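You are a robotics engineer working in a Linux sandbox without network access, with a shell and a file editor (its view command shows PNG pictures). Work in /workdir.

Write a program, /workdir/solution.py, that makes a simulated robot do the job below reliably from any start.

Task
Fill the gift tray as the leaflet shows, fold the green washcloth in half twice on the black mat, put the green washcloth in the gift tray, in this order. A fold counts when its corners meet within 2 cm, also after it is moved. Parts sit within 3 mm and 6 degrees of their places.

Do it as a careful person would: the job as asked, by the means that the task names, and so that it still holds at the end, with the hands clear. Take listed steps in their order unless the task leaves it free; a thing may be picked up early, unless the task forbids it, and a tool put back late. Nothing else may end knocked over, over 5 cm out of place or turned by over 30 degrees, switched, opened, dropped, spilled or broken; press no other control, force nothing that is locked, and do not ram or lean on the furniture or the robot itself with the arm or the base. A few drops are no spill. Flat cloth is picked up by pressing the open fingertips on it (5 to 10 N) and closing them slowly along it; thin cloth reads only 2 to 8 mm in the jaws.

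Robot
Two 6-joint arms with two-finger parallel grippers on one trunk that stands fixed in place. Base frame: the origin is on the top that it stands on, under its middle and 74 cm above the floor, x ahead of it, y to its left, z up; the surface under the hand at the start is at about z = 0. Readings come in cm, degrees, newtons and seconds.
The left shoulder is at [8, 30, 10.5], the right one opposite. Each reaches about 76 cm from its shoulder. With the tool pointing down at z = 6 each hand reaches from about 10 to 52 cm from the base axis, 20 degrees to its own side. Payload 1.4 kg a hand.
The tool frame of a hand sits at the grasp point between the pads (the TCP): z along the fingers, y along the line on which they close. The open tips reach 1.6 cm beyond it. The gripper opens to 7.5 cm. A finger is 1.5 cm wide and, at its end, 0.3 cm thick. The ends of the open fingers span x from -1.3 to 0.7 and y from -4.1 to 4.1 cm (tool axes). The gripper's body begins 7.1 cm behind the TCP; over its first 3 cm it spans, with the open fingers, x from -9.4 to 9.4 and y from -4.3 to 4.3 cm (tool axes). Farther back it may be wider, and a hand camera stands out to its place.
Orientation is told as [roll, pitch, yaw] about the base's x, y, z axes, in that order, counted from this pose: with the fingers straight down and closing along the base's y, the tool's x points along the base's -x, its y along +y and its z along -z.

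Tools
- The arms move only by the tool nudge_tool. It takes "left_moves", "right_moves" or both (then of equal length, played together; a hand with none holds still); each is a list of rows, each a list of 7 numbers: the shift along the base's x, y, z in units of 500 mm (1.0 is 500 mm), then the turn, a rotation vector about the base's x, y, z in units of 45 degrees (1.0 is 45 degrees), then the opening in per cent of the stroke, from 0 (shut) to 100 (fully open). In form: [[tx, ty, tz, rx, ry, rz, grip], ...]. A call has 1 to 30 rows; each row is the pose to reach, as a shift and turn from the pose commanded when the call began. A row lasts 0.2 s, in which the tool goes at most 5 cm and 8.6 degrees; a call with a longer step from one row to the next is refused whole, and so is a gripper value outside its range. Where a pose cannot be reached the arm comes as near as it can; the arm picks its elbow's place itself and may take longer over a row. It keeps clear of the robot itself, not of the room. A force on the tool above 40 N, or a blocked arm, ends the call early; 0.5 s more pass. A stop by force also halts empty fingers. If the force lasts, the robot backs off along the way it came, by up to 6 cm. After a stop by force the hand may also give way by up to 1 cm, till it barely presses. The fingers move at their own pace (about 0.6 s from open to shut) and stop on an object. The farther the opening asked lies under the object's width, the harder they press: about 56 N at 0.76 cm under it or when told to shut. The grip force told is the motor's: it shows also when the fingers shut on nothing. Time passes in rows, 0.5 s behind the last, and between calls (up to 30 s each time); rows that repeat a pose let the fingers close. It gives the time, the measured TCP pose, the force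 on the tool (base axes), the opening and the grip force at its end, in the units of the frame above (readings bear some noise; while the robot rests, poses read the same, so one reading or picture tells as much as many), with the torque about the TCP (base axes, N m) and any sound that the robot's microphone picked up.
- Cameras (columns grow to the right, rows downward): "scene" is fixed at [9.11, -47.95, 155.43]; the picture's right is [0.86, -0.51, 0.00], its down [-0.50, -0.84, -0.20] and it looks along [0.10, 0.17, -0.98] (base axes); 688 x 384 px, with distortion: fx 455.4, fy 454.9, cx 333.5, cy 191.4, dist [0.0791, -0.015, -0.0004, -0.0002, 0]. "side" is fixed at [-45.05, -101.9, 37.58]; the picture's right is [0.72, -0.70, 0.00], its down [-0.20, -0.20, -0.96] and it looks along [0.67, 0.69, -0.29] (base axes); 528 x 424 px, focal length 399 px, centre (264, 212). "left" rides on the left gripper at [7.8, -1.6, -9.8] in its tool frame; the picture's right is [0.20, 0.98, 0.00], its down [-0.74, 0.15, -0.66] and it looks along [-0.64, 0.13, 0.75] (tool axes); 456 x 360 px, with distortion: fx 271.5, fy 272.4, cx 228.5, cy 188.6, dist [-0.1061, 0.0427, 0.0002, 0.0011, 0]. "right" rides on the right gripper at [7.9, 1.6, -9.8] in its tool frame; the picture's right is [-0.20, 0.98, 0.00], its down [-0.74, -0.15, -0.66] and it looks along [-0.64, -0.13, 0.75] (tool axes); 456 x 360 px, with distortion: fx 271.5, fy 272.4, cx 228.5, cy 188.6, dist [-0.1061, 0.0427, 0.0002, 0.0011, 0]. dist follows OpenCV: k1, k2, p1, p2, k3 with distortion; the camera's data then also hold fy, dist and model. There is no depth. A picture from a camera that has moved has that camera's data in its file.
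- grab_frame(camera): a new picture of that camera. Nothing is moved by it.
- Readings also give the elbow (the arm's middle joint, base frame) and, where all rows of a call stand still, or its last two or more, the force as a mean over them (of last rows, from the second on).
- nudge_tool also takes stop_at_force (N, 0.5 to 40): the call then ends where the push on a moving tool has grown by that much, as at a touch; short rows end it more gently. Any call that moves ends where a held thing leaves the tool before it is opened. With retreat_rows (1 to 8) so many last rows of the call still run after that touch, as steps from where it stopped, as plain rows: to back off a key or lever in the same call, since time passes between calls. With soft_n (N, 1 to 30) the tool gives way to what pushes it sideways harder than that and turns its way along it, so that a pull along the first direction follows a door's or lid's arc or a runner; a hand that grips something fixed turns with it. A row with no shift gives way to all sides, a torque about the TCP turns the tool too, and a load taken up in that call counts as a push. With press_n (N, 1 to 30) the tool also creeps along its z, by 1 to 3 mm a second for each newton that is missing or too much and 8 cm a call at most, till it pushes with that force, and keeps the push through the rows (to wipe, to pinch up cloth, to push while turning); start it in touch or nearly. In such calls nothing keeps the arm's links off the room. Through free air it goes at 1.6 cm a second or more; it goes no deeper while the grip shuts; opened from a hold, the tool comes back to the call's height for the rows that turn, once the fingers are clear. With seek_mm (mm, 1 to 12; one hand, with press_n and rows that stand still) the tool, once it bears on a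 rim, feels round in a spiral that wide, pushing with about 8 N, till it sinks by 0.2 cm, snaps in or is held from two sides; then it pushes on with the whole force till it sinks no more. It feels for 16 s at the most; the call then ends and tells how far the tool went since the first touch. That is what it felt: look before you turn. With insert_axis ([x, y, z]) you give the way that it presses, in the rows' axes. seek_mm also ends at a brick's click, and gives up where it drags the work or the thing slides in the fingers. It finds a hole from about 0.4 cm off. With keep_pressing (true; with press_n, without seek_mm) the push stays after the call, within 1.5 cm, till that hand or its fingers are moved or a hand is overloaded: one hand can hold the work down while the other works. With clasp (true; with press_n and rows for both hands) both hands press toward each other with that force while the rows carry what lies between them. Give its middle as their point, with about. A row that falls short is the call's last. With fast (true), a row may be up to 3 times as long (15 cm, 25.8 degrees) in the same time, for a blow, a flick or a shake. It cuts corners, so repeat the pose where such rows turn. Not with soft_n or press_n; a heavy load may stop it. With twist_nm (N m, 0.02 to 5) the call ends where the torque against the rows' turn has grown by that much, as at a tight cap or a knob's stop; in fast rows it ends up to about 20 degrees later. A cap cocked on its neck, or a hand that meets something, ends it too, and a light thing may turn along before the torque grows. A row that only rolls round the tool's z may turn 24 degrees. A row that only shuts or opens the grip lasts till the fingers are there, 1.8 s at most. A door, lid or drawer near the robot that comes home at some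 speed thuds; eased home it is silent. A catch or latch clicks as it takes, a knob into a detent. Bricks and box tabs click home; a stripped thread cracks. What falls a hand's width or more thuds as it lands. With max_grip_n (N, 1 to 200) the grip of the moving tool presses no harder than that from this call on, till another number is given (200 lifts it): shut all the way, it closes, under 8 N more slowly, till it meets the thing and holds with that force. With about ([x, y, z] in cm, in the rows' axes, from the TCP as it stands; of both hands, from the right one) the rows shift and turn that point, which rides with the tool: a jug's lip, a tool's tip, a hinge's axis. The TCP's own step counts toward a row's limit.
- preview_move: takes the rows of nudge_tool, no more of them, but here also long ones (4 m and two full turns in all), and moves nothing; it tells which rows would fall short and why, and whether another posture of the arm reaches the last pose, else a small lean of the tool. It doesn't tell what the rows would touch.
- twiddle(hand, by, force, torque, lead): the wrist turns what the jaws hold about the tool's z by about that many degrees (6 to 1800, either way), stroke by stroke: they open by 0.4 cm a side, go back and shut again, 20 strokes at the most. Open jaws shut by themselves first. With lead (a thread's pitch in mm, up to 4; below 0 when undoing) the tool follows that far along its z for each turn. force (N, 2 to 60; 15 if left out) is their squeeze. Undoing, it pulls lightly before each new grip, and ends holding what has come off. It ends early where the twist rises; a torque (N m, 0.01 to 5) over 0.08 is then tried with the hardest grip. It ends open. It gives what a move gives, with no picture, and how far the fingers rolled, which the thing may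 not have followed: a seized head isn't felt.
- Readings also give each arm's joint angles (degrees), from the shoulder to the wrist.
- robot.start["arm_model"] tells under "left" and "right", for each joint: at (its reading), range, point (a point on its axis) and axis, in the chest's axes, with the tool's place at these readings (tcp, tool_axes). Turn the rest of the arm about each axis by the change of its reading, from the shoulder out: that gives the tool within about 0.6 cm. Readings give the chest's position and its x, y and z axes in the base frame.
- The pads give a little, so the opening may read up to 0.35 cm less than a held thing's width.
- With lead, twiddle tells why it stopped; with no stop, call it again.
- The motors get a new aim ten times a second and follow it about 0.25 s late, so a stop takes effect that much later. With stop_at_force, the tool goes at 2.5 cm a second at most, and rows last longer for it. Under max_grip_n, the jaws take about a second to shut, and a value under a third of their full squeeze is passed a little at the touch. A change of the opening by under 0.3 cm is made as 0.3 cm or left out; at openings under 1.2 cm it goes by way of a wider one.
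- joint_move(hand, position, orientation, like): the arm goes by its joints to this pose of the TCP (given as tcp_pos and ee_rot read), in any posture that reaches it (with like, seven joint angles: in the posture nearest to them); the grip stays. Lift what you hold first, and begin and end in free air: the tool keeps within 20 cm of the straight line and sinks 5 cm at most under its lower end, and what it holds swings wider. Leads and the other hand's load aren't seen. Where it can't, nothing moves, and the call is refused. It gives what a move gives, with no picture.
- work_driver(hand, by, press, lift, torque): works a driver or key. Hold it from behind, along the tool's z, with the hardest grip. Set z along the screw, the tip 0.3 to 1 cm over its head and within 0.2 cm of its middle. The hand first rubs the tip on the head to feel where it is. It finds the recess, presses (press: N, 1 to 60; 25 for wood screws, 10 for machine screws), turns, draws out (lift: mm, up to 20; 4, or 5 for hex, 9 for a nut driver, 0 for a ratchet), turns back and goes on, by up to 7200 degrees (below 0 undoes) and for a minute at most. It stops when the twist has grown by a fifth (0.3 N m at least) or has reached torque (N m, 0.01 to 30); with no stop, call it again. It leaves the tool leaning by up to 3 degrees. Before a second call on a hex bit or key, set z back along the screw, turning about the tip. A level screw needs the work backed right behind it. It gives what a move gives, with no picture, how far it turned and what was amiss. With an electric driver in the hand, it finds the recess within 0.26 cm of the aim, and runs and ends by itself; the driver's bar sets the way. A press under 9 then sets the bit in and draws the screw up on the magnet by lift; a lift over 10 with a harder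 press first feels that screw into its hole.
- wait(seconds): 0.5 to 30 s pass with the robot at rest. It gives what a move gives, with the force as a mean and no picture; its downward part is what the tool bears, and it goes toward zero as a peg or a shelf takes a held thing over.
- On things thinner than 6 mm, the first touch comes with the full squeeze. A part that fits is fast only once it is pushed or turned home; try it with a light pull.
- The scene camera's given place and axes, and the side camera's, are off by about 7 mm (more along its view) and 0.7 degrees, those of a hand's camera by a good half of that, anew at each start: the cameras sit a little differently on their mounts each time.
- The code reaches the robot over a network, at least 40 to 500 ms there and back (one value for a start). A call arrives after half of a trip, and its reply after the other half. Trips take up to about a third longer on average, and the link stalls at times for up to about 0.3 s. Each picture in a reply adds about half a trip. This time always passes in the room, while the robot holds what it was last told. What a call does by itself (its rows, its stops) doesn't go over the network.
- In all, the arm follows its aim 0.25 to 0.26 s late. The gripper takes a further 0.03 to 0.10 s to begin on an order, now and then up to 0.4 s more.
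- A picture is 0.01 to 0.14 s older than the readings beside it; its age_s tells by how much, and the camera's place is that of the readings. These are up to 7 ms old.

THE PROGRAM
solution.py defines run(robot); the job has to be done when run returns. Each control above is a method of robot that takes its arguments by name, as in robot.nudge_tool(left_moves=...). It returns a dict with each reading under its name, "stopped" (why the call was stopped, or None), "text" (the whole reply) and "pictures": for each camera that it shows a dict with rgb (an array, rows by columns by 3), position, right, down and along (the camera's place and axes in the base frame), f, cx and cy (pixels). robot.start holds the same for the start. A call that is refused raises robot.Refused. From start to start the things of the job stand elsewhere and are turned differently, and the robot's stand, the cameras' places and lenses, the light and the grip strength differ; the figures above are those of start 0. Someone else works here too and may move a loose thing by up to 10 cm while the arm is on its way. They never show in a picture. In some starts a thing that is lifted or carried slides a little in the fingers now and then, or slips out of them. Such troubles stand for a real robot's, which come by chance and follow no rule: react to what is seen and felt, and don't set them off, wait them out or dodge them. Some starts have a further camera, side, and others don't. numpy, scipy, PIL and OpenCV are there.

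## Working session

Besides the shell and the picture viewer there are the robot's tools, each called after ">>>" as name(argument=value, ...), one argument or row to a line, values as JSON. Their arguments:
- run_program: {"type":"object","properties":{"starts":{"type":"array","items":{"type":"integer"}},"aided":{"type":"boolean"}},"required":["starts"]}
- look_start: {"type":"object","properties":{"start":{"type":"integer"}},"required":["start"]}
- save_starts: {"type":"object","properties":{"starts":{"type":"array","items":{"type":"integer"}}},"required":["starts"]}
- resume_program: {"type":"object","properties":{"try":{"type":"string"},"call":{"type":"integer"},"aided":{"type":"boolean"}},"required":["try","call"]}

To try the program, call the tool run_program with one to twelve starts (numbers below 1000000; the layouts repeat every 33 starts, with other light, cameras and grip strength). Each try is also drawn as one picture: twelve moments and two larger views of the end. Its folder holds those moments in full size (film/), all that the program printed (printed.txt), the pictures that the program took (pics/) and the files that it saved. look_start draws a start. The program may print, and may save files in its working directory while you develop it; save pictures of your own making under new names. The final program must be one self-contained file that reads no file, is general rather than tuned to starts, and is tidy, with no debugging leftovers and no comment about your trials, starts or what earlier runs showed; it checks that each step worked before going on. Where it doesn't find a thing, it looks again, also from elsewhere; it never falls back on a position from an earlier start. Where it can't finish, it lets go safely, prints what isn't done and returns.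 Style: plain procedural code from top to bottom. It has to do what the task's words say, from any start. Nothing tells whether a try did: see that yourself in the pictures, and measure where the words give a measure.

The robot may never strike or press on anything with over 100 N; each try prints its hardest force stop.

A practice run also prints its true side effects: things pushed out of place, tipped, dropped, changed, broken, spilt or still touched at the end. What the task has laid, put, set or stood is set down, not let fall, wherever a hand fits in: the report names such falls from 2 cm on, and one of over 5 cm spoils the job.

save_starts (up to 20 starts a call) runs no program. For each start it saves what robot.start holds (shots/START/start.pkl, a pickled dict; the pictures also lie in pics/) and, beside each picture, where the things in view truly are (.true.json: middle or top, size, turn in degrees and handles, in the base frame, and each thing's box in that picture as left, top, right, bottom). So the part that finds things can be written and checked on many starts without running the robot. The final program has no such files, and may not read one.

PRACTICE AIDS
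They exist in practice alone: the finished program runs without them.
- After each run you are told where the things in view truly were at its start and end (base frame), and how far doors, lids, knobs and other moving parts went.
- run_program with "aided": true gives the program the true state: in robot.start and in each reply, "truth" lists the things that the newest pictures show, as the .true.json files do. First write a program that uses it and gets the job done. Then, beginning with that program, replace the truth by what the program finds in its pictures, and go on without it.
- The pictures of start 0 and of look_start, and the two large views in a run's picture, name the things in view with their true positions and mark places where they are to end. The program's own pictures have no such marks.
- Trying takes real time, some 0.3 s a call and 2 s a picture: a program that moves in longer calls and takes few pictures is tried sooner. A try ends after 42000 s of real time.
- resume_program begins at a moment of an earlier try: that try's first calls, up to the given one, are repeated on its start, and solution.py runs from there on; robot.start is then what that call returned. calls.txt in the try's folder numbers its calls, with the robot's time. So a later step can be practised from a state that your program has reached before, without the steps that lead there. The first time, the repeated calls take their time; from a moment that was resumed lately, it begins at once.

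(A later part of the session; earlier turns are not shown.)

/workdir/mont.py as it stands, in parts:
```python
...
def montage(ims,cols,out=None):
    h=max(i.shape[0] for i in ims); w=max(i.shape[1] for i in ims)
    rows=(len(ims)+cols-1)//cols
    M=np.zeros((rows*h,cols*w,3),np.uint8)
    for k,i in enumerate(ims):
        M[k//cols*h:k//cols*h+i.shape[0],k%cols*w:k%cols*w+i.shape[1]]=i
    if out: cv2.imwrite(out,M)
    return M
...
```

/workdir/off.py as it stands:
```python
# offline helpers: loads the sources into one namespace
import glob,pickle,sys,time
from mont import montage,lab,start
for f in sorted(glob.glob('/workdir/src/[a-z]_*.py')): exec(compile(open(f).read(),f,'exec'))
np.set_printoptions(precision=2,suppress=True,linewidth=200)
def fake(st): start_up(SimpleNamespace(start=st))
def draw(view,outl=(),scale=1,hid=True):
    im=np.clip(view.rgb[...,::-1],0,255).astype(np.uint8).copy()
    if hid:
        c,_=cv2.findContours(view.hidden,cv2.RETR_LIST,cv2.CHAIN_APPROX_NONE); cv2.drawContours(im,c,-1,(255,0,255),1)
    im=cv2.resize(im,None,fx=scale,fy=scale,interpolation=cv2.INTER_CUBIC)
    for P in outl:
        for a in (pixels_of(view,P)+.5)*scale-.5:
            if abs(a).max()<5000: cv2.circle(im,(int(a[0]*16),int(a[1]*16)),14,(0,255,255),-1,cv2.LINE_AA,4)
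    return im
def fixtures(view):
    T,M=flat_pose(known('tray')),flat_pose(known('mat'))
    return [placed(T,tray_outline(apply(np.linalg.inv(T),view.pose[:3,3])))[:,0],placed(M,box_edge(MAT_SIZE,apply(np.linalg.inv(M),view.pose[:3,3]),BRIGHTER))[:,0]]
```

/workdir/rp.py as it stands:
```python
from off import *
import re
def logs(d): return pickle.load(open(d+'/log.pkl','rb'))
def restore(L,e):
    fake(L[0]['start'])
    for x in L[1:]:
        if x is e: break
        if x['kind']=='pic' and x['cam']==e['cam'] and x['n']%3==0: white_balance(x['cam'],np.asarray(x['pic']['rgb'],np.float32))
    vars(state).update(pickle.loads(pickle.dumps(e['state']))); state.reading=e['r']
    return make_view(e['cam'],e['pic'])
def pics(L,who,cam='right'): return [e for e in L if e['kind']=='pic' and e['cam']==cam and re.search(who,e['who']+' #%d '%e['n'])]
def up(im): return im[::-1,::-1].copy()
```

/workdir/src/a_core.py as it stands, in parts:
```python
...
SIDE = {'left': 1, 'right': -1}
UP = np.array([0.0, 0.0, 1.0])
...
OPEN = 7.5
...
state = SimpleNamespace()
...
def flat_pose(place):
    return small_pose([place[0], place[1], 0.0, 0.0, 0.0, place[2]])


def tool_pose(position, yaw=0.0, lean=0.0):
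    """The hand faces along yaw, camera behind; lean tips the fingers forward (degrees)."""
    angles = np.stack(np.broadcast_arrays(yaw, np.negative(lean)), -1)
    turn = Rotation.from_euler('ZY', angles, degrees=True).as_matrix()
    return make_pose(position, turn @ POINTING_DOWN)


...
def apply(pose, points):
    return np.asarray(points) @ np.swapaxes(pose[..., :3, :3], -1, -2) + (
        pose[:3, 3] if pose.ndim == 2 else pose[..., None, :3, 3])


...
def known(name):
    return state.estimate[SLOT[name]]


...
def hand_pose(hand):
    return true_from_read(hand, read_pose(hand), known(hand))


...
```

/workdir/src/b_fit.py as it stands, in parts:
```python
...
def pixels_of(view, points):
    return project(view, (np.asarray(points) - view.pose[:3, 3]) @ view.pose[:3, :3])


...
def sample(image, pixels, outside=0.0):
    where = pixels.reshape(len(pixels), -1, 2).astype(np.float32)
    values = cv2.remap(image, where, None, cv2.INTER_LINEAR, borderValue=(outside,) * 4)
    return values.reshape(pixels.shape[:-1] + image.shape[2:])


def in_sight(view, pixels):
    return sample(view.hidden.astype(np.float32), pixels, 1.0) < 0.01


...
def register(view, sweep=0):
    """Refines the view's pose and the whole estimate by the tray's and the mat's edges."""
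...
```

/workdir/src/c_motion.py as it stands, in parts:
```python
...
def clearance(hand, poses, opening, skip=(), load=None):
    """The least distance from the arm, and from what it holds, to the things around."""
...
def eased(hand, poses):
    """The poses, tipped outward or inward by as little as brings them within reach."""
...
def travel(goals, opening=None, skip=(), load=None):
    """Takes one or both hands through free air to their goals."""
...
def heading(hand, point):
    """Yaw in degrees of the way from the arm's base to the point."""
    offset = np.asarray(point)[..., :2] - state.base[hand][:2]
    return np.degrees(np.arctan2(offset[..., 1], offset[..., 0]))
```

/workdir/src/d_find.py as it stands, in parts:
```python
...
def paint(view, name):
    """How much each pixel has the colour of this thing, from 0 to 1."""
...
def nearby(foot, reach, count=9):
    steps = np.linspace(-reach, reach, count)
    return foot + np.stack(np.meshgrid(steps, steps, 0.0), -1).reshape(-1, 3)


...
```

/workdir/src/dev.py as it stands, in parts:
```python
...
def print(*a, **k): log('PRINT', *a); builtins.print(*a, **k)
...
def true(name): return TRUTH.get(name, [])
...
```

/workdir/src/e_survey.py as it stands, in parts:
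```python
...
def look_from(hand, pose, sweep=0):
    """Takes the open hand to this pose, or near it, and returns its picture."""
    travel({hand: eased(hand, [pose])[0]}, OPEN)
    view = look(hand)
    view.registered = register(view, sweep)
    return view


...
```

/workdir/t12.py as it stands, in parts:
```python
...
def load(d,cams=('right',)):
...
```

View /workdir/v/a.png

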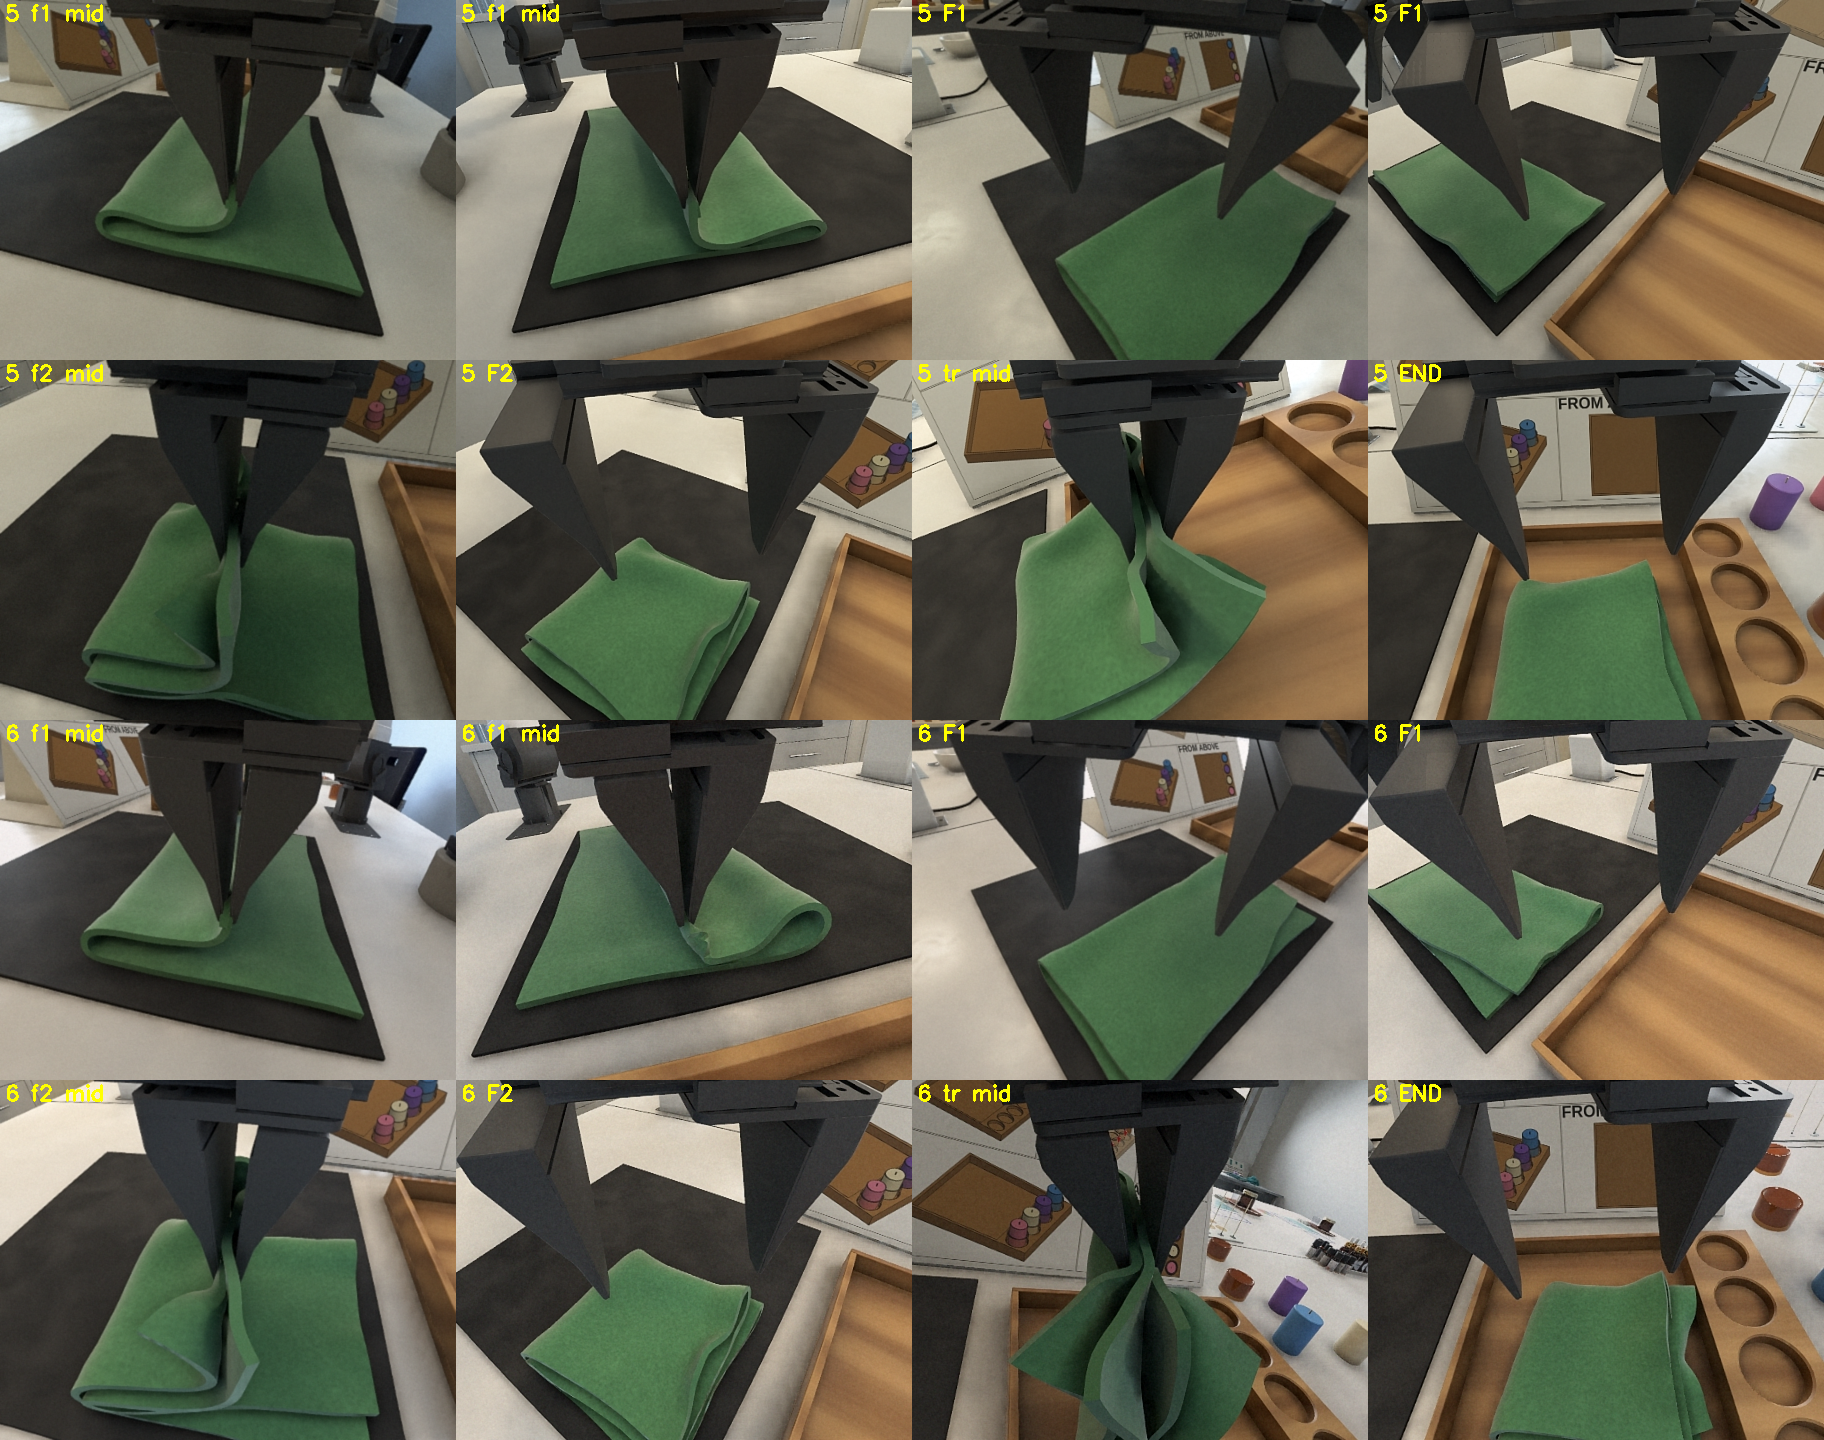

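```bash
cd /workdir && cat > t25.py <<'E'
from rp import *
for s in (0,1,2,4,5,6,7,8,9,10,11,12):
    L=logs(f'runs/010_start{s}'); out=[]; tray=None; outl=None
    for e in L:
        if e['kind']=='pic':
            if e['tag'] in('f1 mid','f2 pinch','f2 mid','tr pinch','tr mid','tr land') and e['cam']!='side' and not(e['tag']=='f1 mid' and e['cam']=='right'):
                out.append('%s %.2f/%.2f'%(e['tag'],e['r']['left_finger_gap'],e['r']['right_finger_gap']) if e['tag']=='f1 mid' else '%.2f'%e['r'][e['cam']+'_finger_gap'])
            if e['tag']=='END':
                for t in e['truth']:
                    if t['name']=='gift tray': tray=t['centre'][:2]
                    if t['name']=='green washcloth': c=np.array(t['corners']); outl=(c[:,:2].min(0),c[:,:2].max(0))
    print(s,*out,'tray',tray,'outline',*outl)
E
python3 t25.py; grep -h 'touch\|pinched f1' runs/010_start{5,6,10}/out.txt | cut -c1-150; grep -h -o 'held thing.*' runs/010*/out.txt | cut -c1-150 | sort | uniq -c | sort -rn | head -5
```

```text
touch [-1.06 -0.11  0.88] [-0.71  0.16  0.92]
pinched f1 (array([-2.57, -0.21,  0.8 ]), 0.59) (array([-2.35,  0.31,  0.89]), 0.58)
touch [-0.05 -1.32  0.81]
touch [-0.08  1.82  1.2 ]
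touch [-0.95 -0.12  1.03] [-0.98  0.21  1.66]
pinched f1 (array([-2.6 , -0.27,  1.02]), 0.35) (array([-2.56,  0.69,  1.83]), 0.23)
touch [-0.03 -1.31  0.88]
touch [0.09 1.67 1.59]
touch [-1.04 -0.09  0.88] [-0.87  0.23  1.14]
pinched f1 (array([-2.56, -0.26,  0.8 ]), 0.31) (array([-1.99,  0.42,  1.05]), 0.25)
touch [-0.05 -1.26  0.79]
touch [1.26 1.23 1.27]Traceback (most recent call last):
  File "/workdir/t25.py", line 10, in <module>
    if t['name']=='gift tray': tray=t['centre'][:2]
                                    ~^^^^^^^^^^
KeyError: 'centre'
```

```bash
cd /workdir && sed -i "s/tray=t\['centre'\]\[:2\]/tray=(t.get('centre') or t.get('top') or t.get('middle') or [v for k,v in t.items() if 'cent' in k][0])[:2]/" t25.py && python3 t25.py; python3 - <<'E'
import json
for t in json.load(open('/workdir/shots/0/pics/000_scene.true.json')):
    if t['name'] in('gift tray','green washcloth','blue votive candle'): print(t)
E
grep -h 'left the' runs/010*/out.txt | sed 's/.*] g/g/' | cut -c1-170 | sort | uniq -c | sort -rn | head -4
```

```text
0 f1 mid 0.34/0.51 0.79 0.70 1.09 1.05 1.07 tray [31.2, -45.2] outline [ 16.9 -35.3] [ 33.7 -20.2]
1 f1 mid 0.32/0.37 0.83 0.76 0.87 0.85 0.85 tray [28.8, -32.0] outline [ 18.2 -36.1] [ 33.7 -21. ]
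2 f1 mid 0.34/0.36 0.84 0.73 1.04 1.04 1.04 tray [28.8, -32.0] outline [ 19.  -34.7] [ 34.1 -20.2]
4 f1 mid 0.32/0.52 0.76 0.72 1.06 1.04 1.04 tray [29.8, -41.9] outline [ 19.  -31.3] [ 34.3 -17.7]
5 f1 mid 0.34/0.34 0.70 0.61 1.04 1.03 1.03 tray [28.8, -32.0] outline [ 19.4 -35.8] [ 34.3 -21.8]
6 f1 mid 0.34/0.22 0.86 0.74 1.10 1.02 0.98 tray [28.8, -32.0] outline [ 20.3 -38.1] [ 35.3 -22.4]
7 f1 mid 0.35/0.35 0.80 0.73 1.12 1.08 1.08 tray [28.8, -32.0] outline [ 17.5 -35.8] [ 33.6 -19.7]
8 f1 mid 0.34/0.34 0.78 0.65 0.71 0.71 0.68 tray [28.8, -32.0] outline [ 18.6 -35.9] [ 34.5 -20.8]
9 f1 mid 0.35/0.50 0.88 0.80 0.85 0.85 0.85 tray [28.8, -32.0] outline [ 19.3 -36.2] [ 33.4 -21.8]
10 f1 mid 0.31/0.25 0.81 0.70 0.90 0.84 0.84 tray [28.8, -32.1] outline [ 21.5 -35.4] [ 35.5 -22.3]
11 f1 mid 0.34/0.32 0.84 0.76 0.78 0.76 0.78 tray [28.8, -32.0] outline [ 21.2 -37.5] [ 34.5 -14.8]
12 f1 mid 0.33/0.36 0.79 0.73 3.09 0.82 0.82 tray [28.8, -32.0] outline [ 18.1 -35.3] [ 34.1 -18.7]Traceback (most recent call last):
  File "<stdin>", line 3, in <module>
TypeError: string indices must be integers, not 'str'
```

```bash
cd /workdir && cat > src/g_cloth.py <<'E'
# ---------------------------------------------------------------- seeing the washcloth
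# The cloth's corners are listed near left, near right, far right, far left.

CORNER_SIGNS = np.array([[-1, 1, 0], [-1, -1, 0], [1, -1, 0], [1, 1, 0]])


def nearest_hand(point):
    return min(SIDE, key=lambda hand: np.linalg.norm(point - state.base[hand]))


def rest(hands):
    """Lifts these hands out of the way, in front of their shoulders."""
    goals = {hand: eased(hand, [tool_pose(state.base[hand] * [1, 1, 0] + [24, 0, 14], 0, 10)])[0] for hand in hands}
    for hand, goal in goals.items():
        if np.linalg.norm(hand_pose(hand)[:3, 3] - goal[:3, 3]) > 3:
            travel({hand: goal})


def work_alone(hand):
    rest([other for other in SIDE if other != hand])


def look_down_on(point, hand, sweep=0):
    work_alone(hand)
    poses = eased(hand, tool_pose(point * [1, 1, 0] + 12 * UP, heading(hand, point) + np.array([0, 25, -25]), 0))
    room = clearance(hand, poses, OPEN)
    return look_from(hand, poses[np.minimum(room, 1.5).argmax()], hand=hand, sweep=sweep)


def footprint(view, grid, levels):
    """Which of these places are cloth from the lower to the upper level, and which are in sight."""
    pixels = [pixels_of(view, grid * [1, 1, 0] + level * UP) for level in levels]
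    green = np.min([sample(paint(view, 'cloth'), where) for where in pixels], 0) > 0.5
    seen = np.all([in_sight(view, where) for where in pixels], 0)
    return cv2.morphologyEx((green & seen).astype(np.uint8), cv2.MORPH_OPEN, np.ones((3, 3))) > 0, seen


def corner_in(view, guess, outward, levels):
    """The cloth's outermost point in this direction, and whether it is in plain sight."""
    grid = nearby(guess * [1, 1, 0], 10, 201).reshape(201, 201, 3)
    cloth, seen = footprint(view, grid, levels)
    count, labels, stats, _ = cv2.connectedComponentsWithStats(cloth.astype(np.uint8))
    large = 1 + np.flatnonzero(stats[1:, cv2.CC_STAT_AREA] > 200)
    if not len(large):
        return None, False
    points = grid[np.isin(labels, large)]
    reach = points @ outward
    corner = points[reach > reach.max() - 0.1].mean(0)
    around = np.linalg.norm(grid - corner, axis=-1) < 0.7
    return corner + 0.1 * outward, seen[around].all() and abs(corner - guess)[:2].max() < 9


E
cat > t26.py <<'E'
from rp import *
import t12
ims=[]
for s in (1,5,6,7,9,11):
    L=logs(f'runs/010_start{s}')
    for e in L:
        if e['kind']=='pic' and e['cam'] in SIDE and e['tag'] in('F1','F2','END'):
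            try: v=restore(L,e)
            except Exception as x: print(x); continue
            state.parts=[]; state.seated=[None]*4; register(v)
            c=np.array([t for t in e['truth'] if t['name']=='green washcloth'][0]['own_corners']); m=c.mean(0)*[1,1,0]+([7,0,0] if e['tag']=='F1' else [7,7,0])
            g=nearby(m,17,341).reshape(341,341,3); lv={'F1':(.35,1.3),'F2':(.35,2.3),'END':(.65,2.6)}[e['tag']]
            cl,seen=footprint(v,g,lv); im=sample(v.rgb,pixels_of(v,g+UP*lv[0]))[...,::-1].clip(0,255).astype(np.uint8).copy()
            cv2.drawContours(im,cv2.findContours(cl.astype(np.uint8),cv2.RETR_LIST,1)[0],-1,(0,0,255),1)
            A=flat_pose(known('mat'))@np.linalg.inv(flat_pose([29.8,1.5,0]))
            for p in apply(A,c): cv2.circle(im,tuple(((p-m)[:2]*10+170).round().astype(int).tolist()),2,(0,255,255),-1)
            ims.append(lab(np.ascontiguousarray(im.transpose(1,0,2)[::-1,::-1]),f"{s} {e['tag']}"))
montage(ims[:20],5,'v/a.png')
E
python3 t26.py
```

```text
(no output)
```

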